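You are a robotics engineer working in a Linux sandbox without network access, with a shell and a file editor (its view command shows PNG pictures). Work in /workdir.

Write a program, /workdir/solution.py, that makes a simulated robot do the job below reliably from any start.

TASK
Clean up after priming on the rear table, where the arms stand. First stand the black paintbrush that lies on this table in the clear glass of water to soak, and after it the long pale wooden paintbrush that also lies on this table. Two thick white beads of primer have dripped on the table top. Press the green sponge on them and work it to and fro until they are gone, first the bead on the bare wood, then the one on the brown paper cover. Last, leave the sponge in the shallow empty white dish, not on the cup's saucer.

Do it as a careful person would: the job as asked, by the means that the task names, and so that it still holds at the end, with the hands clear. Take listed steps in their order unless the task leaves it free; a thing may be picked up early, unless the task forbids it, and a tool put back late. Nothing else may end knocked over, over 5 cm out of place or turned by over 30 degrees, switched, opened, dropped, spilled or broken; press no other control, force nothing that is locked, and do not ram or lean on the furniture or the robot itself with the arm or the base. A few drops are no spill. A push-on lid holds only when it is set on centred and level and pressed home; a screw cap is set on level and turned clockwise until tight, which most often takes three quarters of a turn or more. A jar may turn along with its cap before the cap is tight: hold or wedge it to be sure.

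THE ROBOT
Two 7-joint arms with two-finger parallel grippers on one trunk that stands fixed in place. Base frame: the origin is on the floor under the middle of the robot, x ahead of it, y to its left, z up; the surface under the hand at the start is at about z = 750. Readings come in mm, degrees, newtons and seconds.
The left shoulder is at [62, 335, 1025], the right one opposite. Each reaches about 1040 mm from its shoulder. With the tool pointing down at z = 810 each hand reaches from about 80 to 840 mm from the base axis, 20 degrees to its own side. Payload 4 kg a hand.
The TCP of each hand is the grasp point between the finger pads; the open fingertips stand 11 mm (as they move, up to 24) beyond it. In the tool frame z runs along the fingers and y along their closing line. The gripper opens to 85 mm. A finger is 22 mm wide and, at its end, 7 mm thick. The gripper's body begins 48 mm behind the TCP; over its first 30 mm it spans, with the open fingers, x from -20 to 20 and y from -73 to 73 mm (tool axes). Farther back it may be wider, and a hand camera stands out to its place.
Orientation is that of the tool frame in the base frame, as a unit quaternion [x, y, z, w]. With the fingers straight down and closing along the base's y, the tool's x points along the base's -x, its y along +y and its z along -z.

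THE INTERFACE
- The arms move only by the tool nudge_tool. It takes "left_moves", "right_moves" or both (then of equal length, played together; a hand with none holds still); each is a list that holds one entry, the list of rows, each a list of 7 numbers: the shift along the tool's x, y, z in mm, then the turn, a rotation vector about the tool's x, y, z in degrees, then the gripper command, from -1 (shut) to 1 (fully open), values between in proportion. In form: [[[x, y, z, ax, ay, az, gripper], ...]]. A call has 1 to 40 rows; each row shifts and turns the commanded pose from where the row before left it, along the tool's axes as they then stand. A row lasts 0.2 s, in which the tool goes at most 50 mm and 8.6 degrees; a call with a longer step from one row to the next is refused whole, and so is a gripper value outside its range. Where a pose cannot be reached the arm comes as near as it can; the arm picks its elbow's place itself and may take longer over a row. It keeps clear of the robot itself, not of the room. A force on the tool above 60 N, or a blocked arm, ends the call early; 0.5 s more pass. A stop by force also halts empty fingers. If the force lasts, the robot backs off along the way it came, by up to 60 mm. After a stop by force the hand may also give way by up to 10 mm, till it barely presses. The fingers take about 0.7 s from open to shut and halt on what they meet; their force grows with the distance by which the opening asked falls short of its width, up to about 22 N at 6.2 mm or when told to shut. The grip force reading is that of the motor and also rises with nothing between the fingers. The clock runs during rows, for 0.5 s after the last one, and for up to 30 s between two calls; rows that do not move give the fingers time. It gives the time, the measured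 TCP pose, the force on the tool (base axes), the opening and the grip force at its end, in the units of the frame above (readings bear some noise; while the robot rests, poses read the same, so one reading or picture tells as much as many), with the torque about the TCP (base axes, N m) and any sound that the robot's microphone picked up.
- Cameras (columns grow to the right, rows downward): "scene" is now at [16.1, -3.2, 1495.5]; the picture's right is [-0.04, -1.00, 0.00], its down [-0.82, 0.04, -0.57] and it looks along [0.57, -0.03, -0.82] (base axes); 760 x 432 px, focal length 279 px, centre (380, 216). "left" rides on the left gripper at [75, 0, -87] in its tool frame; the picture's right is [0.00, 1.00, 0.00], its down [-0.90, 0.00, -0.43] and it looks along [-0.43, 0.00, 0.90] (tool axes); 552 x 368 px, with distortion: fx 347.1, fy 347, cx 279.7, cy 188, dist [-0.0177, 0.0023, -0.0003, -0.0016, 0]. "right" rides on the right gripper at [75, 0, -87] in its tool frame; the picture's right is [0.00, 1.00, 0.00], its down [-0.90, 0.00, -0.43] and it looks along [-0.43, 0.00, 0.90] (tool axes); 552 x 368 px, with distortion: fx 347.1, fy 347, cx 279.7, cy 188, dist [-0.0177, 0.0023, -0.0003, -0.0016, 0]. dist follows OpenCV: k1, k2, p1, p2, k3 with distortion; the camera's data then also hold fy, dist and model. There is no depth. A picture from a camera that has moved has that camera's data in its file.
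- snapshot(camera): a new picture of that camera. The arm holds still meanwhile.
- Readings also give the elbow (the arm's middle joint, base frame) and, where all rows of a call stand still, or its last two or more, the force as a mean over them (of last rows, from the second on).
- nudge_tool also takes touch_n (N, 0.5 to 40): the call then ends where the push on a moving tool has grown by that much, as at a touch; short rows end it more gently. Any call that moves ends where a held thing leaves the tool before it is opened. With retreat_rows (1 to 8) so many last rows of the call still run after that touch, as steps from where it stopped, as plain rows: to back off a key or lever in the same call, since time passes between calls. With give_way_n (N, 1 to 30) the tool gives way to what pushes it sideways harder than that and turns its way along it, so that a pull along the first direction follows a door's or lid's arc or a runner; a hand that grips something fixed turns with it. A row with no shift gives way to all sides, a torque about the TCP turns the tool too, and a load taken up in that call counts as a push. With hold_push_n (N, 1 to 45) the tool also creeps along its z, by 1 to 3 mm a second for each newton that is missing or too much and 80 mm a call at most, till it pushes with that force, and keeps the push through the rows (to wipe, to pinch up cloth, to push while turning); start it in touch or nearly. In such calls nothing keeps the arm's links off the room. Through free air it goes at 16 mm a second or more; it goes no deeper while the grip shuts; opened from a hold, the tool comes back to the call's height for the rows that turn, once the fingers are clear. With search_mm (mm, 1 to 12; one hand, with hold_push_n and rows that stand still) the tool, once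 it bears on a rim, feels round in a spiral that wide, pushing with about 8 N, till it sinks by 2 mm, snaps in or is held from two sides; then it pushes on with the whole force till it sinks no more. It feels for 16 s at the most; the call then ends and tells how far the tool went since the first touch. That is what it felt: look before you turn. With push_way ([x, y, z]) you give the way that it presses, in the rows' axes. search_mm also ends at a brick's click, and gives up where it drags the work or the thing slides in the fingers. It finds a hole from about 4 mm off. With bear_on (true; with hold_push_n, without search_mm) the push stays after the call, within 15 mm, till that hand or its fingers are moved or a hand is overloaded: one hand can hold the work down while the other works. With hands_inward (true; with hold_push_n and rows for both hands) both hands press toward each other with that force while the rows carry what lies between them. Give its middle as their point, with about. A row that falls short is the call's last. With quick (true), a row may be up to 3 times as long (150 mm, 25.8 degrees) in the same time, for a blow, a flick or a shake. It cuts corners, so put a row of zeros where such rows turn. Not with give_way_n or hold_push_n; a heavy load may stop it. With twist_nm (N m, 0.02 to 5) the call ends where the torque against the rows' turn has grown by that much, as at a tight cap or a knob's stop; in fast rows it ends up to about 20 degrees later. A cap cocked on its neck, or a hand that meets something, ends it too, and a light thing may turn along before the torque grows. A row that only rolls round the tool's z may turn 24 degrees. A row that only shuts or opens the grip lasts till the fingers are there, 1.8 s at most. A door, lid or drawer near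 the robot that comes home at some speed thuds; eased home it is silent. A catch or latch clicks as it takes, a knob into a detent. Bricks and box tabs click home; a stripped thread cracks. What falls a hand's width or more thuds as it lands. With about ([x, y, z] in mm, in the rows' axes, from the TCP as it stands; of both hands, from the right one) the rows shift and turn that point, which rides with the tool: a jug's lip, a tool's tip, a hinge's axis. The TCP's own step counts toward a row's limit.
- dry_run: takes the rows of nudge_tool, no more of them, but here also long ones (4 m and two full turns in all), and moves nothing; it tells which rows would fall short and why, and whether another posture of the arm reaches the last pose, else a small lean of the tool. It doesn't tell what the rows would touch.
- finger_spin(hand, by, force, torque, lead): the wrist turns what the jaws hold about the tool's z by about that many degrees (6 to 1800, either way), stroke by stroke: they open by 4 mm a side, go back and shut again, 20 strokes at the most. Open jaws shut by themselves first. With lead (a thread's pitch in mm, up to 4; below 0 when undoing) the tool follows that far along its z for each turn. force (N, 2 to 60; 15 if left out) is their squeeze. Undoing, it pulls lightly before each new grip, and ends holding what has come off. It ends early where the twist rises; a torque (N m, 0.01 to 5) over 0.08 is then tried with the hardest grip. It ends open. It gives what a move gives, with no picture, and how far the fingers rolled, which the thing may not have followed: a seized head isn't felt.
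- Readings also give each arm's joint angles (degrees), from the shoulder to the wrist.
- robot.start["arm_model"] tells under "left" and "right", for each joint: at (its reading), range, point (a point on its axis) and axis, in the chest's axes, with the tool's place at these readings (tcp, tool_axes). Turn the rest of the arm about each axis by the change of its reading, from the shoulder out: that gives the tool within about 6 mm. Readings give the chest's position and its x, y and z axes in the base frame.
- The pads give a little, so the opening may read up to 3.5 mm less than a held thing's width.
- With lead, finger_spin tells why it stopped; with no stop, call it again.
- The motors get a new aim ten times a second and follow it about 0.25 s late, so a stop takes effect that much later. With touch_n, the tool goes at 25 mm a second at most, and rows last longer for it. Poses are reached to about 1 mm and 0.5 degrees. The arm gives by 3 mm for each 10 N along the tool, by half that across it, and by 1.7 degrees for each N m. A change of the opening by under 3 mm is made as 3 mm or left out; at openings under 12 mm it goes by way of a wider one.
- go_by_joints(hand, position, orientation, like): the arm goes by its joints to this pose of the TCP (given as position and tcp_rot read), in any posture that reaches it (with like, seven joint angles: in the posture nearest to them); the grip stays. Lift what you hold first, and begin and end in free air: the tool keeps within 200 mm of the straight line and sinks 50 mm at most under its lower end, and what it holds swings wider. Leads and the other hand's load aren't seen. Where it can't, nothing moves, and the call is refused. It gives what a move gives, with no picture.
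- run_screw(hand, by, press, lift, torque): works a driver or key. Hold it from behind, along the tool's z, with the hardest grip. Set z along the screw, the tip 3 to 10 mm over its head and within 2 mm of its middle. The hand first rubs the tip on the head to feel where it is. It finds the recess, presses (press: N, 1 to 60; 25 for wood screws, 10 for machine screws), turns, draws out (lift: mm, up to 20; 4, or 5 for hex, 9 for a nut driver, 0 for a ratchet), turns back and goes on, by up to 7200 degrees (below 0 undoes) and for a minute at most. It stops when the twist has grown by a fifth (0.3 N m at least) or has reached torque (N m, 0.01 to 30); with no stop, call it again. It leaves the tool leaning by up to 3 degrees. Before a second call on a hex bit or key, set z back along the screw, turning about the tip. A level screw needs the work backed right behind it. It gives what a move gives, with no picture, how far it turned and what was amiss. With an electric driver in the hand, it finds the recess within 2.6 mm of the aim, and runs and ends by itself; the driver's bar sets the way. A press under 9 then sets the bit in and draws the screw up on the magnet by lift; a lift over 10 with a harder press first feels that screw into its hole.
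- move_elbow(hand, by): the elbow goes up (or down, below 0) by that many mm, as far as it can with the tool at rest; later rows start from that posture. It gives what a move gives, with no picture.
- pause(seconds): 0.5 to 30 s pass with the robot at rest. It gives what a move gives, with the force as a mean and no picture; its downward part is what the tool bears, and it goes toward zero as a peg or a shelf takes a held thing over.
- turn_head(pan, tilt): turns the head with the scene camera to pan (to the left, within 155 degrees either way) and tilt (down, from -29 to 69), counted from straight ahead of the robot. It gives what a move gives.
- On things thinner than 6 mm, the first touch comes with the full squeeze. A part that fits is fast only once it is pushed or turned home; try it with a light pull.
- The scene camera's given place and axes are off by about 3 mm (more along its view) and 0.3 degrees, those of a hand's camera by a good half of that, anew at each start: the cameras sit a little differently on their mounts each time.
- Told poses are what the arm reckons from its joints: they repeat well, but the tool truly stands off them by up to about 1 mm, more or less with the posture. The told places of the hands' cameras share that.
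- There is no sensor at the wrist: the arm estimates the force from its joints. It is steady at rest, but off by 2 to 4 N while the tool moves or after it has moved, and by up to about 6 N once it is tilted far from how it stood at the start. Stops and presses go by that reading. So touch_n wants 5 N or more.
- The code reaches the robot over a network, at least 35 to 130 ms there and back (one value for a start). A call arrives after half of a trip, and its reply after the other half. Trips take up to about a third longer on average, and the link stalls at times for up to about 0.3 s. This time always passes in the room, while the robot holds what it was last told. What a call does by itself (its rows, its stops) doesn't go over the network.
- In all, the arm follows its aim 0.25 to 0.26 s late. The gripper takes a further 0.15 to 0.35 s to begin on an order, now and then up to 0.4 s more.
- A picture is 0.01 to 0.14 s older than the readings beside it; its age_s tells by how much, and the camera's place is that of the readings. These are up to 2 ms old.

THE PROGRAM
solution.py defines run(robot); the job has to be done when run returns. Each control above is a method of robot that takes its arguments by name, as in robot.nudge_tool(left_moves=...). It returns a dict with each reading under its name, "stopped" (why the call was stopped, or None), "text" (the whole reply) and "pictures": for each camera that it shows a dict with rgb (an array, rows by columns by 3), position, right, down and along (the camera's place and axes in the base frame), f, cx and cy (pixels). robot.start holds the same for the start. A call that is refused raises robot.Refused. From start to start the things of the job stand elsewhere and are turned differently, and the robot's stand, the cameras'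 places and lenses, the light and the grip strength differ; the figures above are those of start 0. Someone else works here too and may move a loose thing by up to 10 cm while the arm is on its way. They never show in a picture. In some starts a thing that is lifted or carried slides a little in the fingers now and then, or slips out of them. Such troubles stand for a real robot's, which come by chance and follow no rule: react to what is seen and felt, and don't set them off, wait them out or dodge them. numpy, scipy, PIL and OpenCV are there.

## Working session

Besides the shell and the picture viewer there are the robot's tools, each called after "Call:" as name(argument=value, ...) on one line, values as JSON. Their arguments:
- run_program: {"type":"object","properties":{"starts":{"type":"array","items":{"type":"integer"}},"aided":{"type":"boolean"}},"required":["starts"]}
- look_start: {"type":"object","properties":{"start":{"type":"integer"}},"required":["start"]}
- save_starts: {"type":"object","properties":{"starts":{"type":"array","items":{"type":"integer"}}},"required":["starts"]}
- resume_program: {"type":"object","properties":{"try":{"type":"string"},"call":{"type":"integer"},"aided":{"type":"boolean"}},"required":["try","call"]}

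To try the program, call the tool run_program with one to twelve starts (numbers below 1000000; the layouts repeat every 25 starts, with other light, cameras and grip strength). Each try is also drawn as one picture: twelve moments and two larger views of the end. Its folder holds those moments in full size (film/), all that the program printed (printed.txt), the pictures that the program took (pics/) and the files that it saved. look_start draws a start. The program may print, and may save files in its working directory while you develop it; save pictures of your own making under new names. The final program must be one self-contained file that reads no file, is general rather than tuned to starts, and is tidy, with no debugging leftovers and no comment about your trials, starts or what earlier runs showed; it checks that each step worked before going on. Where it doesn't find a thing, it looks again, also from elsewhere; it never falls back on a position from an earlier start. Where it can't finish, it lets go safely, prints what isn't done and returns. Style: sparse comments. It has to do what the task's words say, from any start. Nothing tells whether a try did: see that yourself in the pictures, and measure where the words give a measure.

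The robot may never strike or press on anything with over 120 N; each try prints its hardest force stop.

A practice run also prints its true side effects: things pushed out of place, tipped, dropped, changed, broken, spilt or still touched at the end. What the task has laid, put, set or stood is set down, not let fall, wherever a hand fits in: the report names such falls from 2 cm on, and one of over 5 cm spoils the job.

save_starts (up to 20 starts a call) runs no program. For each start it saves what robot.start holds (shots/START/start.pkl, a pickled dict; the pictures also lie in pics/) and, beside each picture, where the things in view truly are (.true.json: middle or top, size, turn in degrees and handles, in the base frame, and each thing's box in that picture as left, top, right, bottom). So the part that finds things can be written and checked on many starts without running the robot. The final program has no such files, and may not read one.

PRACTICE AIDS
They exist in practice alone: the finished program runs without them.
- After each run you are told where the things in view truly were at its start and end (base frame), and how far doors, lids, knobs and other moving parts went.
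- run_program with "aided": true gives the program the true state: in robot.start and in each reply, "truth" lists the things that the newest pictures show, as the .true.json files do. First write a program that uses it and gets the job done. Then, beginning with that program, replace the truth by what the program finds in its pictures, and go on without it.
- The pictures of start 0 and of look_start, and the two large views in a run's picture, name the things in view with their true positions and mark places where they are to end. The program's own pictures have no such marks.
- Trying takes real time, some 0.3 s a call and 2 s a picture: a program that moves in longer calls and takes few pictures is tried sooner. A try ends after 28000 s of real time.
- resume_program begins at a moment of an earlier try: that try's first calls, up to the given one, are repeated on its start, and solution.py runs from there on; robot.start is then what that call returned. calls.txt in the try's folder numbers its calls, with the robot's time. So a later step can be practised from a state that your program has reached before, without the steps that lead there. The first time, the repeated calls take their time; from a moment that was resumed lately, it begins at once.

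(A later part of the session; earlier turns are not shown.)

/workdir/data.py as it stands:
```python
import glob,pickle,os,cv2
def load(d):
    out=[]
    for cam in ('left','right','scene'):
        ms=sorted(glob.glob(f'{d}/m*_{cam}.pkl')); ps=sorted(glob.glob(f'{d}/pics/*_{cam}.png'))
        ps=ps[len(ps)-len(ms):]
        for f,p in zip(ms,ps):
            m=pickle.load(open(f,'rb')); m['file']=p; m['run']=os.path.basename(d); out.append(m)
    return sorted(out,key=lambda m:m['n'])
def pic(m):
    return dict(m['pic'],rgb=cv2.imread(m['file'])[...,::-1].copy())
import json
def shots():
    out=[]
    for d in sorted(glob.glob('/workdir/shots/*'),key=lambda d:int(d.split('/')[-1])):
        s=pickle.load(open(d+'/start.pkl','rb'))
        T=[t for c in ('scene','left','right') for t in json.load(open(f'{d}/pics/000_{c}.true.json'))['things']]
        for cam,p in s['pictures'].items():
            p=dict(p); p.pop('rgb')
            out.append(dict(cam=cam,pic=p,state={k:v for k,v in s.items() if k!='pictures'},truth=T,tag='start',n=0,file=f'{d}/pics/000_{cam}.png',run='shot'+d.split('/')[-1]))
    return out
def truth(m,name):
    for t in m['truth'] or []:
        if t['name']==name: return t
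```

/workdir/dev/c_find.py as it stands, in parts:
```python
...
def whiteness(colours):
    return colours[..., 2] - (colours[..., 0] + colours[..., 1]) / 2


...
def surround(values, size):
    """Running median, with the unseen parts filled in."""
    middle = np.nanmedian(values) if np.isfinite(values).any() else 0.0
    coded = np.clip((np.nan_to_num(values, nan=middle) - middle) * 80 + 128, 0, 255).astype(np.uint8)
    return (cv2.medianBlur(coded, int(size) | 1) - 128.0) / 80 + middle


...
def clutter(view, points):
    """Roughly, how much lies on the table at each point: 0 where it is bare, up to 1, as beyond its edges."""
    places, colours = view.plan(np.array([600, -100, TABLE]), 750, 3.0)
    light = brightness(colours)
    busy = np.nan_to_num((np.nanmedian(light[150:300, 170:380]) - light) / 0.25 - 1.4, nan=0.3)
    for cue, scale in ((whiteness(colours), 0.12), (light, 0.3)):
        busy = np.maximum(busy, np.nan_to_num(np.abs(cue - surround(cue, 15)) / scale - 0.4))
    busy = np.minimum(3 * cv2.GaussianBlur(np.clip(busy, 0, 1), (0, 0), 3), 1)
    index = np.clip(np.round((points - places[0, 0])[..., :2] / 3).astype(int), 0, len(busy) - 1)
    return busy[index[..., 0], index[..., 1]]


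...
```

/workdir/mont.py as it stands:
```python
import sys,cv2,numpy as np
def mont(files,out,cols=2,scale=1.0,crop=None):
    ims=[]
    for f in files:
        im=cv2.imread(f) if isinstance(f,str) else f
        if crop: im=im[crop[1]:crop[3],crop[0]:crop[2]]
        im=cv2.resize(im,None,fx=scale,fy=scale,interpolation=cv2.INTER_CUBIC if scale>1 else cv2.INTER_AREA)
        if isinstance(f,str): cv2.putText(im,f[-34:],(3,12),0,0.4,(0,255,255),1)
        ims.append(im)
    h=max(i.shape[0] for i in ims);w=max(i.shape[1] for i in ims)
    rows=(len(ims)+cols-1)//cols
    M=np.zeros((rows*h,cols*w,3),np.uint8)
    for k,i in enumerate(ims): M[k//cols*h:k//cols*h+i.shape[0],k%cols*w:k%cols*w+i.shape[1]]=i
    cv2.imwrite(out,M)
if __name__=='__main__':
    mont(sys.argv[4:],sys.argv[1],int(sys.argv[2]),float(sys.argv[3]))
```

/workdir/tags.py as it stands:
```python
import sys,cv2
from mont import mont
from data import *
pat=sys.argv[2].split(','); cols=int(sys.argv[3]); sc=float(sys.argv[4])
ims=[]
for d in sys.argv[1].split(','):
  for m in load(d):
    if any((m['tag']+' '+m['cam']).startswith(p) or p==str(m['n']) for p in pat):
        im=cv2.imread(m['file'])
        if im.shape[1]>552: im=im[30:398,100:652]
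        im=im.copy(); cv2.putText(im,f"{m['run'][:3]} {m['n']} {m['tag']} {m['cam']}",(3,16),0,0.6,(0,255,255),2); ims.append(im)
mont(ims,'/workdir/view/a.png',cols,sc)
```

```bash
            for hand in hands_for(found.at):
                self.body.park(OTHER[hand])
                held = self.pick(hand, brush, found, FIRM_ROLL, for_glass=True)
                if held:
                    self.stand(hand, brush, held)
                    if not self.stands(brush):
                        raise Trouble(f"the {brush.name} is not seen standing in the glass")
                    return
            self.bring_nearer(brush, found)
        raise Trouble(f"no grasp takes the {brush.name} to the glass")

    def pick(self, hand, brush, found, most_roll, for_glass=False):
        """Pinches a lying brush; gives how it lies in the tool frame, or None if this hand has no such grasp."""
        body = self.body
        p, R, price = brush_grasps(brush, found, most_roll)
        stops = down_to(p, -LIFT * R[..., 2])
        price[body.arms[hand].stretch(stops, R[:, None]).max(1) > 731] = np.inf
        if not np.isfinite(price).any():
            return None
        routes = body.routes(hand, stops, R, price, cheapest(price, 24), 32)
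        if for_glass:
            onward = np.full(len(routes.cost), np.inf)
            for i in cheapest(routes.cost, 10):
                k = routes.goal[i]
                onward[i] = stand_routes(body, hand, brush, self.known[GLASS.name].at, self.shun,
                                         routes.Q[i, WAY_STEPS - 1], stops[k, 0], R[k],
                                         in_tool(brush, found, p[k], R[k]), 25).cost.min()
            routes = routes._replace(cost=routes.cost + onward)
        i = body.best(hand, routes)
        if i is None:
            return None
        body.opening[hand] = 32
        body.go(hand, routes.P[i, :WAY_STEPS], routes.R[i, :WAY_STEPS])
        seen = fit_lying(self.look(hand), brush, found.at, found.axis, (2, 6, 3), unseen=0.6)
        if seen.score < 0.55:
            raise Trouble(f"the {brush.name} is no longer where it lay")
        turn = frame(seen.axis, UP) @ frame(found.axis, UP).T
        p, R = seen.at + turn @ (p[routes.goal[i]] - found.at), turn @ R[routes.goal[i]]
        body.move(hand, [p - 40 * R[:, 2], p - 8 * R[:, 2]], R, 0.6)
        body.fingers(hand, 19)
        body.feel(hand, p + 4 * R[:, 2])
        body.fingers(hand, 0)
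        if not 6 < body.width(hand) < 17:
            raise Trouble(f"the fingers missed the {brush.name}")
        self.take_hold(hand, brush.name, seen, brush_balls(brush, seen.at - seen.axis * brush.length / 2, seen.axis))
        if brush not in self.handled:
            self.handled.append(brush)
        return in_tool(brush, seen, *body.pose(hand))

    def bring_nearer(self, brush, found):
        """Lays a brush where both arms reach it, or slides it inward if it lies too far for a firm grasp."""
        body, hand = self.body, hands_for(found.at)[0]
        body.park(OTHER[hand])
        if self.pick(hand, brush, found, FIRM_ROLL):
            body.back_off(hand, LIFT)
            self.lay_down(hand, BETWEEN_ARMS)
        elif self.pick(hand, brush, found, 25):
            p, R = body.pose(hand)
            inward = unit(level(body.arms[hand].shoulder - p))
            turn, length = grid(range(-60, 61, 15), (40, 70, 100))
            shift = length[:, None] * apply(turned(UP, turn), inward)
            sweeps = p + np.array([0.4, 0.7, 1])[:, None] * shift[:, None]
            price = self.price_of(hand, sweeps, np.tile(R, (len(shift), 1, 1))) - shift @ inward / 40
            if np.isfinite(price).any():
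                goal = p + shift[np.argmin(price)]
                body.move(hand, [p + 2 * UP, goal + 2 * UP, goal + 0.5 * UP], R, 0.2)
            self.let_go(hand, LIFT)
        else:
            raise Trouble(f"the {brush.name} is out of reach")
        self.known[brush.name] = found
        self.views = []

    def stand(self, hand, brush, held):
        """Carries the brush to the glass and lowers it in, while the other hand watches."""
        body, watcher = self.body, OTHER[hand]
        body.back_off(hand, LIFT)
        for attempt in range(6):
            glass = self.known[GLASS.name]
            routes = stand_routes(body, hand, brush, glass.at, self.shun, None, *body.pose(hand), held, 100)
            i = body.best(hand, routes)
            if i is None:
                body.park(watcher)
                if attempt == 0:
                    break
                continue
            P, R = routes.P[i], routes.R[i]
            body.go(hand, P[:OVER + 1], R[:OVER + 1], 0.7)
            body.claimed[hand] = np.vstack([body.balls(hand, routes.Q[i, k]) for k in (INSIDE, -1)])
            before, held = held, self.watch(hand, brush, held)
            body.load[hand] = brush_balls(brush, held.tip, held.axis)
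            slid = max(np.linalg.norm(held.tip - before.tip), 100 * np.linalg.norm(held.axis - before.axis))
            if max(slid, apart(glass.at, self.known[GLASS.name].at)) > 6:
                continue
            left = body.feel(hand, P[INSIDE] + level(self.known[GLASS.name].at - glass.at) / 2, 5 + attempt / 2, 4)
            seen = strongest(find_glasses(self.look(watcher), glass.at, 150))
            if left < 30 and (seen.score < GLASS.sure or apart(seen.at, glass.at) < 20):
                p, R = body.pose(hand)
                body.rods[brush.name] = brush_balls(brush, p + R @ held.tip, R @ held.axis)
                self.let_go(hand, 65)
                for one in sorted(HANDS, key=lambda one: one != watcher):
                    body.park(one)
                return
            body.move(hand, P[OVER], None, 0.4)
        raise Trouble(f"the {brush.name} found no way into the glass")

    def watch(self, hand, brush, held):
        """Finds the glass anew under a held brush; gives how the brush now lies in the tool frame."""
        body, watcher, eyes = self.body, OTHER[hand], []
        for _ in range(3):
            p, R = body.pose(hand)
            tip, axis, glass = p + R @ held.tip, R @ held.axis, self.known[GLASS.name]
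            points = np.vstack([extremes(GLASS, glass)[1:], tip + np.outer([0, 0.3, 0.95, 1.05], axis) * brush.length])
            if not body.aim(watcher, points, 400, SLANTED, eyes, facing=R[:, 1]):
                break
            view = self.look(watcher)
            if not self.still_holds(hand):
                raise Trouble("it slipped out of the fingers")
            eyes.append(view.eye)
            seen = strongest(find_glasses(view, glass.at, 150))
            fit = fit_held(view, brush, tip, axis, p + 18 * R[:, 2], R[:, 1])
            if seen.score >= 0.4 and fit.score >= 0.4:
                self.note(GLASS, seen)
                return Fit(fit.score, R.T @ (fit.tip - p), R.T @ fit.axis)
        del self.known[GLASS.name]
        raise Trouble(f"the glass and the {brush.name} over it could not be made out")

    def stands(self, brush):
        """Looks at the glass, twice if need be, and tells whether the brush stands in it."""
        eyes = []
        for _ in range(2):
            result = self.confirm(GLASS, self.known[GLASS.name], eyes, bool) if eyes else self.locate(GLASS)
            if result:
                glass, view = result
                eyes.append(view.eye)
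                standing = []
                for one in self.handled:
                    fit = fit_standing(view, one, glass.at)
                    if fit.score > 0.6:
                        standing.append(one)
                        self.body.rods[one.name] = brush_balls(one, fit.tip, fit.axis)
                        view.hide_balls(self.body.rods[one.name], 2)
                if brush in standing:
                    return True
        return False

    # ---- the sponge

    def find_both_beads(self):
        """Notes each bead with the place round it where white marks are primer, the one on the wood first."""
        self.survey()
        beads = []
        for _ in range(2):
            self.known.pop(BEAD.name, None)
            found, view = self.locate(BEAD, [bead.at for bead, _ in beads])
            points, marks, seen = white_marks(view, found.at)
            labels = cv2.connectedComponents(marks.astype(np.uint8))[1]
            own = labels == np.bincount(labels[marks & (apart(points, found.at) < 20)], minlength=1).argmax()
            foreign = cv2.dilate((marks & ~own | ~seen).astype(np.uint8), np.ones((13, 13))) > 0
            beads.append((found, (ring_round(own, -1, 22) & ~foreign) | ring_round(own, -1, 4)))
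        yellow = np.nan_to_num(np.subtract(*[yellowness(self.views[0], bead.at) for bead, _ in beads]))
        self.beads = beads if yellow + (beads[1][0].at[1] - beads[0][0].at[1]) / 8000 > 0 else beads[::-1]

    def sponge_hand(self, goal):
        """The hand that holds the sponge, which it first takes if need be."""
        if self.holds:
            return next(iter(self.holds))
        body, found = self.body, self.locate(SPONGE)[0]
        p, R, price = sponge_grasps(found)
        for hand in hands_for(found.at):
            body.park(OTHER[hand])
            reach = apart(goal, body.arms[hand].shoulder)
            k = body.travel(hand, down_to(p, LIFT * UP), R, price * (1 + (reach > 650)), 85)
            if k is not None:
                break
        else:
            raise Trouble("the sponge is out of reach")
        seen = strongest(find_sponges(self.look(hand), found.at, 160))
        if apart(seen.at, found.at) > 9 or abs(seen.axis @ found.axis) < 0.97:
            raise Trouble("the sponge is no longer where it lay")
        body.move(hand, p[k] + 30 * UP, R[k], 0.6)
        if body.feel(hand, p[k], 8, 3) > 4:
            raise Trouble("a finger met something on its way down round the sponge")
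        body.fingers(hand, SPONGE_GRIP)
        self.take_hold(hand, SPONGE.name, found, sponge_balls(found))
        body.move(hand, p[k] + LIFT * UP, R[k], 0.5)
        self.look(hand)
        return hand

    def wipe(self, which):
        if not self.beads:
            self.find_both_beads()
        bead, zone = self.beads[which]
        hand, spot, eyes = self.sponge_hand(bead.at), bead.at, []
        for attempt in range(4):
            self.rub(hand, spot, WIPE_HEIGHT - min(attempt, 2))
            for _ in range(3):
                view = self.view_of(extremes(BEAD, bead), 310, eyes)
                points, marks, seen = white_marks(view, bead.at)
                if seen[zone].mean() > 0.97:
                    break
                eyes.append(view.eye)
            else:
                raise Trouble("the wiped place cannot be seen")
            if (marks & zone).sum() < 8:
                return
            spot = points[marks & zone].mean(0)
        raise Trouble("primer is left after wiping")

    def rub(self, hand, spot, height):
        """Presses the sponge on the spot until the fingertips are at that height, and works it to and fro."""
        body = self.body
        turns, size = grid(range(0, 360, 15), (1, 0.6))
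        p, R = self.poses_at(hand, spot + (height - GRIP_HEIGHT) * UP, turns)
        ways = np.stack([unit(level(R[..., 0])), R[..., 1]], 1) * size[:, None, None]
        corners = p[:, None] + grid((-24, 24), (-17, 17)).T @ ways
        price = self.price_of(hand, corners, R) + 8 * (1 - size)
        price += 0.3 * np.linalg.norm(rotvec(body.pose(hand)[1].T @ R), axis=1)
        k = body.travel(hand, np.concatenate([down_to(p, (LIFT + 6) * UP), corners], 1), R, price)
        if k is None:
            raise Trouble("the sponge cannot be brought to the bead")
        body.move(hand, p[k] + 25 * UP, R[k], 0.6)
        if body.feel(hand, p[k], 16, 3) > 5:
            raise Trouble("something is under the sponge")
        body.move(hand, p[k] + STROKES @ ways[k], R[k], 0.25)
        body.move(hand, p[k] + (LIFT + 6) * UP, R[k], 0.5)

    def put_away(self):
        body = self.body
        for _ in range(3):
            hand = self.sponge_hand(BETWEEN_ARMS)
            dish = self.locate(DISH)[0]
            p, R = self.poses_at(hand, at_height(dish.at, TABLE + 11), np.arange(0, 360, 15.0))
            price = np.clip(body.arms[hand].stretch(p, R) - 660, 0, None) / 25
            price += 0.3 * np.linalg.norm(rotvec(body.pose(hand)[1].T @ R), axis=1)
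            k = body.travel(hand, down_to(p, LIFT * UP), R, price)
            if k is None:
                raise Trouble("the sponge cannot be brought to the dish")
            seen = strongest(find_dishes(self.look(hand), dish.at, 20))
            if seen.score < 0.2 or apart(seen.at, dish.at) > 8:
                continue
            body.move(hand, p[k] + 20 * UP, R[k], 0.6)
            body.feel(hand, p[k], 6, 2)
            self.let_go(hand, LIFT)
            view = self.view_of(extremes(DISH, dish), 300)
            sponge = strongest(find_sponges(view, dish.at, 160, base=TABLE + 11))
            view.hide_sponge()
            dish = strongest(find_dishes(view, dish.at, 120))
            if min(sponge.score, dish.score) > 0.25 and apart(sponge.at, dish.at) < 16:
                return
            self.known[SPONGE.name] = sponge
        raise Trouble("the sponge is not seen in the middle of the dish")

    def finish(self):
        if not all(self.stands(brush) for brush in (BLACK, PALE)):
            raise Trouble("a brush is no longer seen standing in the glass")
        for hand in HANDS:
            self.body.park(hand)


def attempt(job, step):
    """Tries a step a few times, from empty hands after each failure; tells whether it worked."""
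    for _ in range(5):
        try:
            if not job.views:
                job.survey()
            step()
            return True
        except Trouble as trouble:
            print("Trouble:", trouble)
        for _ in range(2):
            try:
                job.recover()
                break
            except Trouble as trouble:
                print("Trouble while letting go:", trouble)
    return False


def run(robot):
    job = Job(robot)
    steps = [("stand the black brush in the glass", partial(job.soak, BLACK)),
             ("stand the pale brush in the glass", partial(job.soak, PALE)),
             ("wipe the bead off the wood", partial(job.wipe, 0)),
             ("wipe the bead off the paper", partial(job.wipe, 1)),
             ("leave the sponge in the dish", job.put_away),
             ("check the brushes and clear the hands", job.finish)]
    for done, (name, step) in enumerate(steps):
        if not attempt(job, step):
            print("Not done:", "; ".join(name for name, _ in steps[done:]))
            return
        print("Done:", name)
E
cat > x_log.py <<'E'


# ======== development only
import pickle as _pk, inspect as _in
np.set_printoptions(precision=1, suppress=True, linewidth=220)
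class Logged:
    def __init__(self, robot):
        self._r = robot; self.Refused = robot.Refused; self.n = 0; self.job = None
        self.start = dict(robot.start); self.state = robot.start; self.truth = {}
        self._keep(robot.start, 'start')
    def _keep(self, r, tag):
        for t in r.get('truth', []):
            old = self.truth.get(t['name'])
            if old and 'centre' in t and np.linalg.norm(np.subtract(t['centre'], old['centre'])) > 6 and max(t['centre'][2], old['centre'][2]) - t.get('size', [0,0,31])[2] / 2 < 757:
                print(f'  #{self.n} MOVED', t['name'], old['centre'], '->', t['centre'], old.get('yaw'), t.get('yaw'), tag)
            self.truth[t['name']] = t
        if 'left_position' in r: self.state = r
        for cam, pic in r.get('pictures', {}).items():
            st = {k: v for k, v in self.state.items() if k not in ('pictures', 'truth')}
            st['arm_model'] = self.start.get('arm_model')
            d = dict(pic); d.pop('rgb')
            j = self.job
            extra = {} if j is None else dict(holds={h: tuple(v) for h, v in j.holds.items()}, load=dict(j.body.load), rods={k: v.copy() for k, v in j.body.rods.items()}, known={k: tuple(v) for k, v in j.known.items()})
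            _pk.dump({'cam': cam, 'pic': d, 'state': st, 'truth': r.get('truth'), 'tag': tag, 'n': self.n, **extra}, open(f'm{self.n:03d}_{cam}.pkl', 'wb'))
    def __getattr__(self, name):
        def call(**kw):
            self.n += 1
            f = _in.currentframe().f_back; names = []
            while f:
                if f.f_code.co_name in vars(Job) and f.f_code.co_name not in ('look', 'view_of', 'locate'):
                    th = f.f_locals.get('thing') or f.f_locals.get('brush')
                    names.append(f.f_code.co_name + (':' + th.name.split()[0] if th else ''))
                f = f.f_back
            tag = ' '.join(names[:2])
            r = getattr(self._r, name)(**kw)
            self._keep(r, tag)
            if name == 'dry_run':
                if 'short' in r['text']: print(f'  #{self.n} dry [{tag}]:', r['text'][:130].replace('\n', ' '))
            elif r.get('stopped') and 'as much as was asked' not in r['stopped']: print(f'  #{self.n} stopped [{tag}]:', r['stopped'][:160])
            if name == 'go_by_joints': print(f'  #{self.n} go_by_joints')
            if 'sound' in r['text'] or 'heard' in r['text']: print(f'  #{self.n}', [l for l in r['text'].split('\n') if 'sound' in l or 'heard' in l])
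            return r
        return call
_NAMES = {'black brush': 'flat paintbrush', 'pale brush': 'bristle paintbrush', 'glass': 'brush water glass', 'sponge': 'sponge', 'dish': 'drip dish'}
_L = None
def _show(x):
    if isinstance(x, (Find, Fit)): return f'({x.score:.2f} {x[1]} {np.degrees(np.arctan2(-x.axis[1], -x.axis[0])):.0f}/{np.degrees(np.arcsin(x.axis[2])):.0f})'
    if isinstance(x, tuple) and len(x) == 2 and isinstance(x[1], View): return _show(x[0])
    return str(x)
def _true(name):
    t = _L.truth.get(_NAMES.get(name))
    return '' if not t else f"true {t['centre']} {t.get('yaw')} {t.get('foot_top_z', t.get('top_z'))}"
def _wrap(owner, name, text):
    f = owner[name] if isinstance(owner, dict) else getattr(owner, name)
    def g(*a, **k):
        r = f(*a, **k)
        s = text(r, *a, **k)
        if s: print(f"#{_L.n} t={_L.state['time']:.0f} {name}", s, flush=True)
        return r
    if isinstance(owner, dict): owner[name] = g
    else: setattr(owner, name, g)
def _mid(fit, brush): return fit.tip + fit.axis * brush.length / 2
_wrap(Job, 'confirm', lambda r, s, thing, guess, *a: f'{thing.name} guess {_show(guess)} -> {_show(r)} {_true(thing.name)}')
_wrap(Job, 'survey', lambda r, s, thorough=False: f"{thorough} roll {s.body.posts.get('roll', [None])[0]} shun {s.shun}")
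_wrap(Job, 'pick', lambda r, s, hand, brush, found, roll, **k: f'{hand} {roll} {k} ' + ('none' if r is None else f'z {s.body.pose(hand)[1][:, 2] * 100} y {s.body.pose(hand)[1][2, 1] * 100:.0f} fit {r.score:.2f} tip {r.tip} w {s.body.width(hand)} {_true(brush.name)}'))
_wrap(globals(), 'fit_held', lambda r, view, brush, tip, axis, pinch, hinge: f'{r.score:.2f} dtip {r.tip - tip} mid {_mid(r, brush)} {_show(r)} nominal {tip + axis * brush.length / 2} side {abs(unit(view.eye - pinch) @ hinge):.2f} w {[_L.job.body.width(h) for h in _L.job.holds]} {_true(brush.name)}')
_wrap(globals(), 'fit_standing', lambda r, view, brush, glass: f'{brush.name} mid {_mid(r, brush)} {_show(r)} {_true(brush.name)}')
_wrap(globals(), 'strongest', lambda r, finds: _in.stack()[2].function in ('watch', 'stand', 'sponge_hand', 'put_away') and f'[{_in.stack()[2].function}] {_show(r)} ' + ' '.join(_true(n) for n in (['glass'] if _in.stack()[2].function in ('watch', 'stand') else ['sponge', 'dish'])))
_wrap(Body, 'feel', lambda r, s, hand, *a: f"[{_in.stack()[2].function}] left {r:.1f} F {s.now[hand + '_ft_force']} {'touch' if s.now['stopped'] else ''}")
def _marks(r, view, middle):
    j = _L.job
    for b, zone in j.beads:
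        if apart(b.at, middle) < 1:
            im = np.clip(np.nan_to_num(np.exp(view.sample(r[0])) - 8), 0, 255).astype(np.uint8)[..., ::-1].copy()
            m = im.copy(); m[r[1]] = (255, 0, 0); m[r[1] & zone] = (0, 0, 255); m[ring_round(zone, 0, 1)] = (0, 255, 0)
            cv2.imwrite(f'marks{_L.n:03d}.png', np.hstack([im[::-1, ::-1], m[::-1, ::-1]]))
            t = _L.truth.get('sponge'); h = next(iter(j.holds), None); s = ''
            if t and h: p, R = j.body.pose(h); s = f"sponge in tool {(np.array(t['centre']) - p) @ R} w {j.body.width(h)} g {j.body.now[h + '_grip_force']}"
            return f'left {(r[1] & zone).sum()} seen {r[2][zone].mean():.2f} {s}'
_wrap(globals(), 'white_marks', _marks)
_wrap(globals(), 'yellowness', lambda r, view, middle: f'{middle} {r:.3f}')
_init = Job.__init__
def _new_init(self, robot): _init(self, robot); robot.job = self
Job.__init__ = _new_init
_run = run
def run(robot):
    global _L
    _L = Logged(robot)
    _run(_L)
    print('time', _L.state['time'], 'calls', _L.n)
E
cat > ../build.sh <<'E'
#!/bin/sh
cd /workdir/dev
cat a_head.py b_kin.py c_view.py c_find.py d_body.py e_plan.py f_job.py > ../clean.py
if [ "$1" = dev ]; then cat ../clean.py x_log.py > ../solution.py; else cp ../clean.py ../solution.py; fi
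python -m pyflakes ../clean.py 2>/dev/null; python -c "import ast;ast.parse(open('../solution.py').read())"; wc -l ../solution.py
E
chmod +x ../build.sh; cd ..; cat > env.py <<'E'
import sys,os; sys.path.insert(0,'/workdir')
from data import *; from mont import mont
exec(''.join(open('/workdir/dev/'+f).read() for f in ('a_head.py','b_kin.py','c_view.py','c_find.py','d_body.py','e_plan.py','f_job.py')))
np.set_printoptions(precision=2,suppress=True,linewidth=200)
class Rb: pass
def body(m):
    rb=Rb(); rb.start=m['state']; return Body(rb)
def view(m):
    b=body(m); cam=m['cam']; v=View(pic(m))
    if cam in m.get('holds',{}) and m['holds'][cam][0]=='sponge': v.hide_sponge()
    for h in HANDS:
        if h==cam: v.hide_fingers(b.width(h))
        else: v.hide_balls(b.balls(h))
    return v
def show(col): return np.ascontiguousarray(np.clip(np.nan_to_num(np.exp(col)-8),0,255).astype(np.uint8)[::-1,::-1,::-1])
def gray(a,lo,hi): return cv2.cvtColor(np.ascontiguousarray(np.clip((np.nan_to_num(a,nan=lo)-lo)/(hi-lo)*255,0,255).astype(np.uint8)[::-1,::-1]),cv2.COLOR_GRAY2BGR)
def true_brush(m,name):
    t=truth(m,name)
    if t is None: return None
    tl=np.radians(t['tilt']) if t['centre'][2]>762 else 0
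    a=-heading(t['yaw']*1.0)*np.cos(tl)+UP*np.sin(tl)
    return np.array(t['centre'])-a*t['size'][0]/2,a
E
sed -i 's/find_brushes(v,BLACK,c,h)/find_brushes(BLACK,v,c,h)/; s/find_brushes(v,PALE,c,h)/find_brushes(PALE,v,c,h)/; s/p=x.at+(x.axis\*t\[.size.\]\[0\]\/2 if w in(.black.,.pale.) else 0)/p=x.at/' evalp.py
./build.sh dev; python - <<'E'
from env import *
M=[m for d in ('runs/005_start11','runs/004_start5','runs/005_start8') for m in load(d) if m['tag']=='survey' and m['cam']=='scene']
ims=[]
for m in M:
    v=view(m); pts,col=v.plan(np.array([600,-100,750.]),700,3)
    ims+=[show(col),gray(clutter(v,pts),0,1)]
    print([(round(b.score,2),b.at.round(),round(float(yellowness(v,b.at)),3)) for b in find_beads(v,*WORKSPACE) if b.score>.3])
mont(ims,'view/a.png',4,0.8)
E
```

```text
1453 ../solution.py
[(np.float64(0.96), array([260., 181., 750.]), 0.344), (np.float64(0.94), array([ 628., -181.,  750.]), 0.426), (np.float64(0.37), array([ 641., -506.,  750.]), 0.281), (np.float64(0.69), array([ 916., -436.,  750.]), 0.396)]
[(np.float64(0.93), array([310., 283., 750.]), 0.469), (np.float64(0.86), array([684., -76., 750.]), 0.553), (np.float64(0.34), array([945., 380., 750.]), 0.419)]
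[(np.float64(0.95), array([356., 234., 750.]), 0.417), (np.float64(0.92), array([ 728., -125.,  750.]), 0.53)]
```

View /workdir/view/a.png

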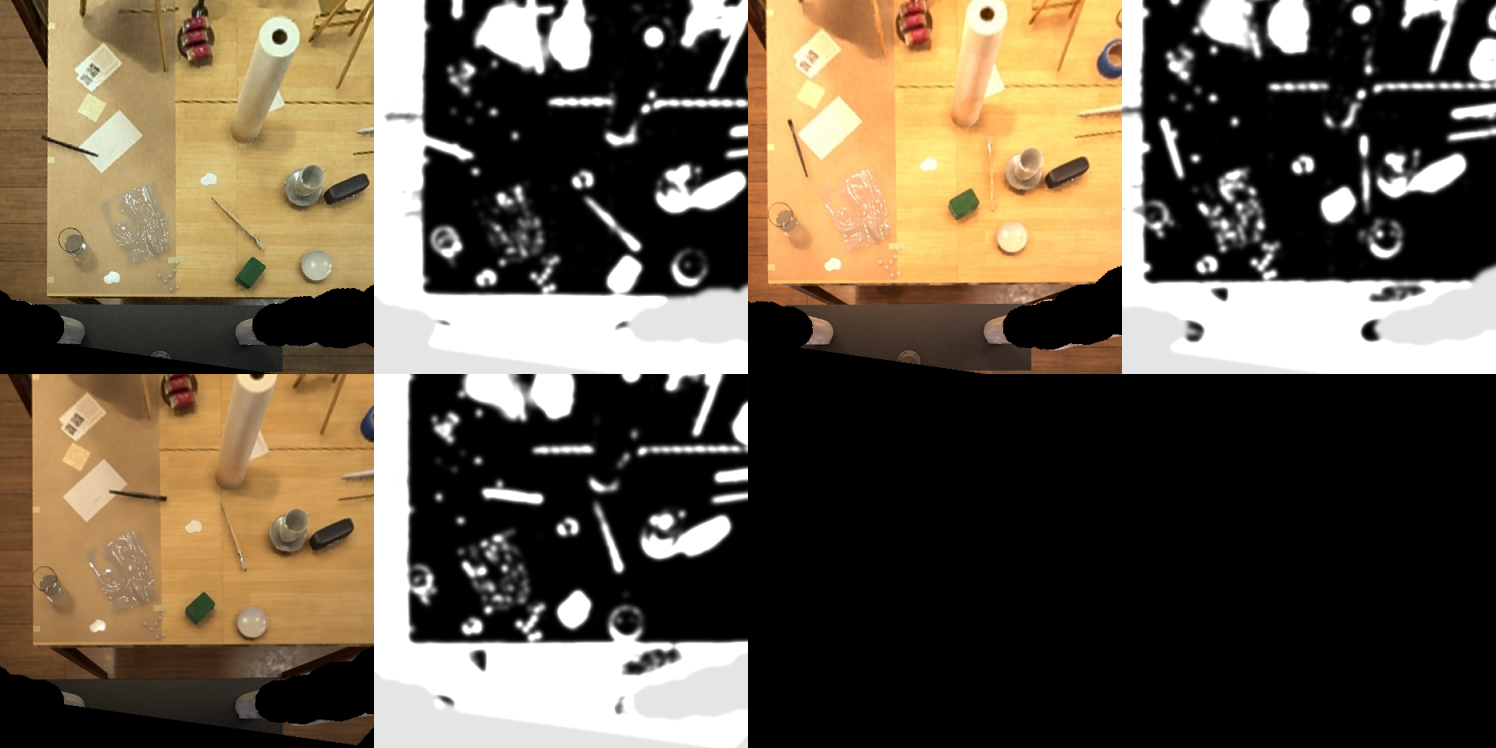

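```bash
cd /workdir; python - <<'E'
def sub(f,a,b):
    s=open(f).read(); assert a in s,(f,a); open(f,'w').write(s.replace(a,b,1))
sub('dev/c_find.py','''    for cue, scale in ((whiteness(colours), 0.12), (light, 0.3)):
        busy = np.maximum(busy, np.nan_to_num(np.abs(cue - surround(cue, 15)) / scale - 0.4))''','''    for cue, size, scale in ((whiteness(colours), 15, 0.12), (whiteness(colours), 91, 0.25), (light, 15, 0.3)):
        busy = np.maximum(busy, np.nan_to_num(np.abs(cue - surround(cue, size)) / scale - 0.4))''')
E
./build.sh dev
```

```text
1453 ../solution.py
```

Call:
run_program(starts=[0], aided=true)

```text
start 0: the program ran to its end; ended at 343 s after 184 calls; force stops 0; side effects: none; picture: runs/006_start0/film.png
truly, at the start (base frame, mm): flat paintbrush middle [673.0, 10.0, 755.0], turned 95.0 degrees; brush water glass middle [541.0, 286.0, 796.0], turned -149.0 degrees; bristle paintbrush middle [598.0, -395.0, 756.0], turned 9.0 degrees; sponge middle [496.0, -214.0, 766.0]; drip dish middle [302.0, -251.0, 758.0], turned -109.0 degrees; glass pebble middle [319.0, -61.0, 753.0], turned 90.0 degrees; plastic wrapping film middle [458.0, 80.0, 754.0], its own corners [[620.0, 26.0, 758.0], [542.0, 230.0, 754.0], [304.0, 124.0, 762.0], [375.0, -29.0, 782.0]], 90% lying open
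truly, at the end (base frame, mm): flat paintbrush middle [538.0, 251.0, 849.0], turned 88.0 degrees; brush water glass middle [541.0, 286.0, 796.0], turned -149.0 degrees; bristle paintbrush middle [555.0, 338.0, 879.0], turned -97.0 degrees; sponge middle [301.0, -252.0, 779.0]; drip dish middle [302.0, -251.0, 758.0], turned -109.0 degrees
truly, parts that move: easel prop leg turns from 0 (shut) to 43 (open) degrees: 42.7 at the start, 42.7 to 42.7 on the way, 42.7 at the end; glasses case lid turns from 0 (shut) to 95 (open) degrees: -0 at the start, -0 to -0 on the way, -0 at the end
ss pebble [218.0, -40.0, 753.0] -> [248.0, -19.0, 753.0] -30.0 -150.0 confirm:glass stands:black
#165 t=320 confirm glass guess (0.70 [538.8 286.1 841. ] -180/0) -> (0.71 [538.8 285.4 841. ] -180/0) true [541.0, 286.0, 796.0] -149.0 [750.0, 842.0]
#165 t=320 fit_standing black brush mid [535.9 249.3 851. ] (0.96 [539.  308.3 760. ] 87/57) true [538.0, 251.0, 849.0] 88.0 [759.0, 939.0]
#165 t=320 fit_standing pale brush mid [517.7 331.4 874.4] (0.50 [536.1 260.2 760. ] -75/57) true [555.0, 338.0, 879.0] -97.0 [761.0, 997.0]
#168 t=323 confirm glass guess (0.71 [538.8 285.4 841. ] -180/0) -> (0.69 [538.7 285.8 841. ] -180/0) true [541.0, 286.0, 796.0] -149.0 [750.0, 842.0]
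#168 t=323 fit_standing black brush mid [536.  248.7 853.6] (0.95 [537.9 303.6 760. ] 88/60) true [538.0, 251.0, 849.0] 88.0 [759.0, 939.0]
#168 t=323 fit_standing pale brush mid [553.2 333.  881.4] (0.44 [550.2 271.8 760. ] -93/63) true [555.0, 338.0, 879.0] -97.0 [761.0, 997.0]
#171 t=326 confirm glass guess (0.69 [538.7 285.8 841. ] -180/0) -> (0.70 [538.7 287.3 841. ] -180/0) true [541.0, 286.0, 796.0] -149.0 [750.0, 842.0]
#171 t=326 fit_standing black brush mid [534.8 249.8 855.3] (0.90 [536.7 301.5 760. ] 88/61) true [538.0, 251.0, 849.0] 88.0 [759.0, 939.0]
#171 t=326 fit_standing pale brush mid [553.5 335.3 869.9] (0.60 [541.7 256.  760. ] -98/54) true [555.0, 338.0, 879.0] -97.0 [761.0, 997.0]
Trouble: a brush is no longer seen standing in the glass
#176 t=333 survey False roll [ 810.4 -310.2  975. ] shun [array([257.5, 181.3, 750. ]), array([ 624.7, -179.8,  750. ])]
#179 t=338 confirm glass guess (0.69 [538.7 285.8 841. ] -180/0) -> (0.68 [538.6 285.8 841. ] -180/0) true [541.0, 286.0, 796.0] -149.0 [750.0, 842.0]
#179 t=338 fit_standing black brush mid [535.7 249.5 851.4] (0.96 [536.5 307.9 760. ] 89/57) true [538.0, 251.0, 849.0] 88.0 [759.0, 939.0]
#179 t=338 fit_standing pale brush mid [519.3 330.6 884.1] (0.62 [530.7 276.3 760. ] -78/66) true [555.0, 338.0, 879.0] -97.0 [761.0, 997.0]
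#182 t=340 confirm glass guess (0.68 [538.6 285.8 841. ] -180/0) -> (0.67 [538.4 285.4 841. ] -180/0) true [541.0, 286.0, 796.0] -149.0 [750.0, 842.0]
#182 t=340 fit_standing black brush mid [535.8 249.3 851.1] (0.96 [536.8 308.1 760. ] 89/57) true [538.0, 251.0, 849.0] 88.0 [759.0, 939.0]
#182 t=340 fit_standing pale brush mid [520.1 330.1 885.4] (0.63 [529.8 278.4 760. ] -79/67) true [555.0, 338.0, 879.0] -97.0 [761.0, 997.0]
Done: check the brushes and clear the hands
time 343.4 calls 184
```

```bash
cd /workdir; grep -v pebble runs/006_start0/printed.txt | cut -c1-250 | head -70; python tags.py runs/006_start0 "watch,stand,confirm:glass stands,wipe,put_away,confirm:dish,sponge_hand" 5 0.58
```

```text
#6 t=16 survey False roll [ 810.4 -310.3  975. ] shun [array([257.5, 181.3, 750. ]), array([ 624.7, -179.8,  750. ])]
#9 t=22 confirm glass guess (0.81 [538.8 285.6 841. ] -180/0) -> (0.80 [538.7 285.1 841. ] -180/0) true [541.0, 286.0, 796.0] -149.0 [750.0, 842.0]
#12 t=26 confirm black brush guess (0.91 [666.7   8.  755.5] 94/0) -> (0.86 [671.4  11.5 755.5] 95/0) true [673.0, 10.0, 755.0] 95.0 [748.0, 762.0]
  #18 MOVED code card [1000.0, 272.0, 751.0] -> [1029.0, 251.0, 751.0] 140.0 142.0 pick:black soak:black
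#18 t=36 feel [pick] left 4.3 F [0.6, 1.5, 1.1] touch
  #19 MOVED code card [1029.0, 251.0, 751.0] -> [1000.0, 272.0, 751.0] 142.0 140.0 pick:black soak:black
  #19 MOVED code card [1000.0, 272.0, 751.0] -> [1029.0, 251.0, 751.0] 140.0 142.0 pick:black soak:black
#19 t=38 pick left 10 {'for_glass': True} z [  -0.1   -0.4 -100. ] y -0 fit 0.74 tip [143.5  -0.5  18.5] w 10.9 true [672.0, 10.0, 755.0] 95.0 [748.0, 762.0]
#25 t=53 strongest [watch] (0.87 [536.  283.9 841. ] -180/0) true [541.0, 286.0, 796.0] -149.0 [750.0, 842.0]
#25 t=53 fit_held 0.72 dtip [-0.5 -2.2 -0.4] mid [537.4 216.2 965.3] (0.72 [537.7 274.9 874. ] 90/57) nominal [538.2 219.3 966.3] side 0.73 w [10.9] true [539.0, 219.0, 965.0] 89.0 [870.0, 1060.0]
#26 t=59 feel [stand] left 1.8 F [-0.8, 0.2, 1.8] 
#27 t=59 strongest [stand] (0.49 [535.5 283.7 841. ] -180/0) true [541.0, 286.0, 796.0] -149.0 [750.0, 842.0]
#36 t=79 confirm glass guess (0.87 [536.  283.9 841. ] -180/0) -> (0.77 [539.  285.1 841. ] -180/0) true [541.0, 286.0, 796.0] -149.0 [750.0, 842.0]
#36 t=79 fit_standing black brush mid [536.4 248.7 851.7] (0.95 [537.7 306.6 760. ] 89/58) true [538.0, 251.0, 849.0] 88.0 [759.0, 939.0]
Done: stand the black brush in the glass
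#41 t=88 confirm pale brush guess (0.65 [ 594.2 -394.5  755.5] 8/0) -> (0.85 [ 597.8 -395.3  755.5] 9/0) true [598.0, -395.0, 756.0] 9.0 [748.0, 764.0]
#47 t=101 feel [pick] left 3.9 F [-1.6, -1.3, 1.3] touch
#48 t=103 pick right 10 {'for_glass': True} z [   0.6    0.  -100. ] y 0 fit 0.75 tip [156.9  -0.4  19.6] w 12.9 true [598.0, -393.0, 756.0] 9.0 [748.0, 764.0]
#55 t=121 strongest [watch] (0.74 [539.1 287.6 841. ] -180/0) true [541.0, 286.0, 796.0] -149.0 [750.0, 842.0]
#55 t=121 fit_held 0.68 dtip [-4.4 -1.   4.8] mid [ 568.3  341.5 1000.5] (0.68 [550.9 284.4 878.3] -107/64) nominal [569.8 341.1 996.8] side 0.62 w [12.9] true [570.0, 340.0, 997.0] -106.0 [870.0, 1125.0]
#60 t=126 strongest [watch] (0.71 [539.2 287.4 841. ] -180/0) true [541.0, 286.0, 796.0] -149.0 [750.0, 842.0]
#60 t=126 fit_held 0.67 dtip [2.1 2.4 2.5] mid [556.1 352.8 999.6] (0.67 [556.6 296.5 875.8] -90/66) nominal [554.8 350.7 997. ] side 0.68 w [12.9] true [557.0, 350.0, 994.0] -89.0 [865.0, 1122.0]
#61 t=133 feel [stand] left 6.2 F [-2.9, -0.8, -2.4] touch
#62 t=133 strongest [stand] (0.43 [538.7 288.2 841. ] -180/0) true [541.0, 286.0, 796.0] -149.0 [750.0, 842.0]
#71 t=152 confirm glass guess (0.71 [539.2 287.4 841. ] -180/0) -> (0.70 [538.8 286.1 841. ] -180/0) true [541.0, 286.0, 796.0] -149.0 [750.0, 842.0]
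#71 t=152 fit_standing black brush mid [536.  251.7 847.9] (0.95 [537.1 315.2 760. ] 89/54) true [538.0, 251.0, 849.0] 88.0 [759.0, 939.0]
#71 t=152 fit_standing pale brush mid [511.7 325.5 885.7] (0.67 [530.2 277.1 760. ] -69/68) true [555.0, 338.0, 879.0] -97.0 [761.0, 997.0]
Done: stand the pale brush in the glass
#75 t=158 survey False roll [ 809.8 -309.6  975. ] shun [array([257.5, 181.3, 750. ]), array([ 624.7, -179.8,  750. ])]
#78 t=163 confirm bead of primer guess (0.96 [257.5 181.3 750. ] -76/0) -> (0.98 [258.  180.2 750. ] -74/0) 
#83 t=171 confirm bead of primer guess (0.95 [ 624.8 -179.8  750. ] -75/0) -> (0.95 [ 630.7 -179.1  750. ] -73/0) 
#83 t=171 yellowness [258.  180.2 750. ] 0.400
#83 t=171 yellowness [ 630.7 -179.1  750. ] 0.504
#86 t=174 confirm sponge guess (0.61 [ 489.4 -213.1  750. ] -140/0) -> (0.59 [ 494.6 -215.2  750. ] -136/0) true [496.0, -214.0, 766.0] None 782.0
#89 t=176 strongest [sponge_hand] (0.61 [ 493.9 -214.5  750. ] -136/0) true [496.0, -214.0, 766.0] None 782.0 true [302.0, -251.0, 758.0] -109.0 [750.0, 766.0]
#91 t=180 feel [sponge_hand] left 0.6 F [-0.5, -0.9, 1.0] 
#98 t=192 feel [rub] left 5.3 F [-1.2, 0.4, 6.2] 
Trouble: something is under the sponge
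#106 t=205 survey False roll [ 810.5 -310.2  975. ] shun [array([257.5, 181.3, 750. ]), array([ 624.7, -179.8,  750. ])]
#109 t=210 confirm sponge guess (0.43 [ 624.5 -176.6  750. ] -90/0) -> (0.59 [ 630.5 -176.5  750. ] -94/0) true [632.0, -176.0, 766.0] None 782.0
#112 t=213 strongest [sponge_hand] (0.72 [ 630.5 -175.2  750. ] -93/0) true [632.0, -176.0, 766.0] None 782.0 true [302.0, -251.0, 758.0] -109.0 [750.0, 766.0]
#114 t=217 feel [sponge_hand] left 0.9 F [-2.2, 0.1, -0.3] 
#121 t=226 feel [rub] left 4.8 F [-1.1, -0.2, 5.8] 
  #122 MOVED sponge [634.0, -179.0, 766.0] -> [620.0, -196.0, 766.0] None None rub wipe
  #123 MOVED sponge [620.0, -196.0, 766.0] -> [636.0, -185.0, 766.0] None None rub wipe
#127 t=244 white_marks left 1 seen 1.00 sponge in tool [ 0.  -0.1 29.4] w 39.6 g 5.1
Done: wipe the bead off the wood
#131 t=253 feel [rub] left 4.1 F [-0.4, -1.6, 6.3] 
  #132 MOVED sponge [259.0, 183.0, 766.0] -> [261.0, 162.0, 766.0] None None rub wipe
  #133 MOVED sponge [261.0, 162.0, 766.0] -> [265.0, 180.0, 766.0] None None rub wipe
#137 t=271 white_marks left 14 seen 1.00 sponge in tool [-0.5  0.  28.9] w 39.6 g 4.9
#141 t=277 feel [rub] left 4.4 F [-0.3, -2.8, 7.1] 
  #142 MOVED sponge [241.0, 143.0, 766.0] -> [243.0, 121.0, 766.0] None None rub wipe
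  #143 MOVED sponge [243.0, 121.0, 766.0] -> [246.0, 140.0, 765.0] None None rub wipe
#147 t=296 white_marks left 0 seen 1.00 sponge in tool [-0.5 -0.6 28.7] w 39.6 g 5.7
Done: wipe the bead off the paper
#150 t=300 confirm dish guess (0.68 [ 296.  -249.3  765. ] -180/0) -> (0.77 [ 301.  -253.3  765. ] -180/0) true [302.0, -251.0, 758.0] -109.0 [750.0, 766.0]
#153 t=303 strongest [put_away] (0.52 [ 302.7 -251.6  765. ] -180/0) true [301.0, -252.0, 866.0] None 885.0 true [302.0, -251.0, 758.0] -109.0 [750.0, 766.0]
#155 t=307 feel [put_away] left 0.8 F [-0.8, 0.6, 1.1] 
#160 t=313 strongest [put_away] (0.56 [ 299.1 -250.5  761. ] 165/0) true [301.0, -252.0, 779.0] None 796.0 true [302.0, -251.0, 758.0] -109.0 [750.0, 766.0]
#160 t=313 strongest [put_away] (0.50 [ 304.2 -252.5  765. ] -180/0) true [301.0, -252.0, 779.0] None 796.0 true [302.0, -251.0, 758.0] -109.0 [750.0, 766.0]
Done: leave the sponge in the dish
#165 t=320 confirm glass guess (0.70 [538.8 286.1 841. ] -180/0) -> (0.71 [538.8 285.4 841. ] -180/0) true [541.0, 286.0, 796.0] -149.0 [750.0, 842.0]
#165 t=320 fit_standing black brush mid [535.9 249.3 851. ] (0.96 [539.  308.3 760. ] 87/57) true [538.0, 251.0, 849.0] 88.0 [759.0, 939.0]
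#165 t=320 fit_standing pale brush mid [517.7 331.4 874.4] (0.50 [536.1 260.2 760. ] -75/57) true [555.0, 338.0, 879.0] -97.0 [761.0, 997.0]
#168 t=323 confirm glass guess (0.71 [538.8 285.4 841. ] -180/0) -> (0.69 [538.7 285.8 841. ] -180/0) true [541.0, 286.0, 796.0] -149.0 [750.0, 842.0]
#168 t=323 fit_standing black brush mid [536.  248.7 853.6] (0.95 [537.9 303.6 760. ] 88/60) true [538.0, 251.0, 849.0] 88.0 [759.0, 939.0]
#168 t=323 fit_standing pale brush mid [553.2 333.  881.4] (0.44 [550.2 271.8 760. ] -93/63) true [555.0, 338.0, 879.0] -97.0 [761.0, 997.0]
#171 t=326 confirm glass guess (0.69 [538.7 285.8 841. ] -180/0) -> (0.70 [538.7 287.3 841. ] -180/0) true [541.0, 286.0, 796.0] -149.0 [750.0, 842.0]
#171 t=326 fit_standing black brush mid [534.8 249.8 855.3] (0.90 [536.7 301.5 760. ] 88/61) true [538.0, 251.0, 849.0] 88.0 [759.0, 939.0]
```

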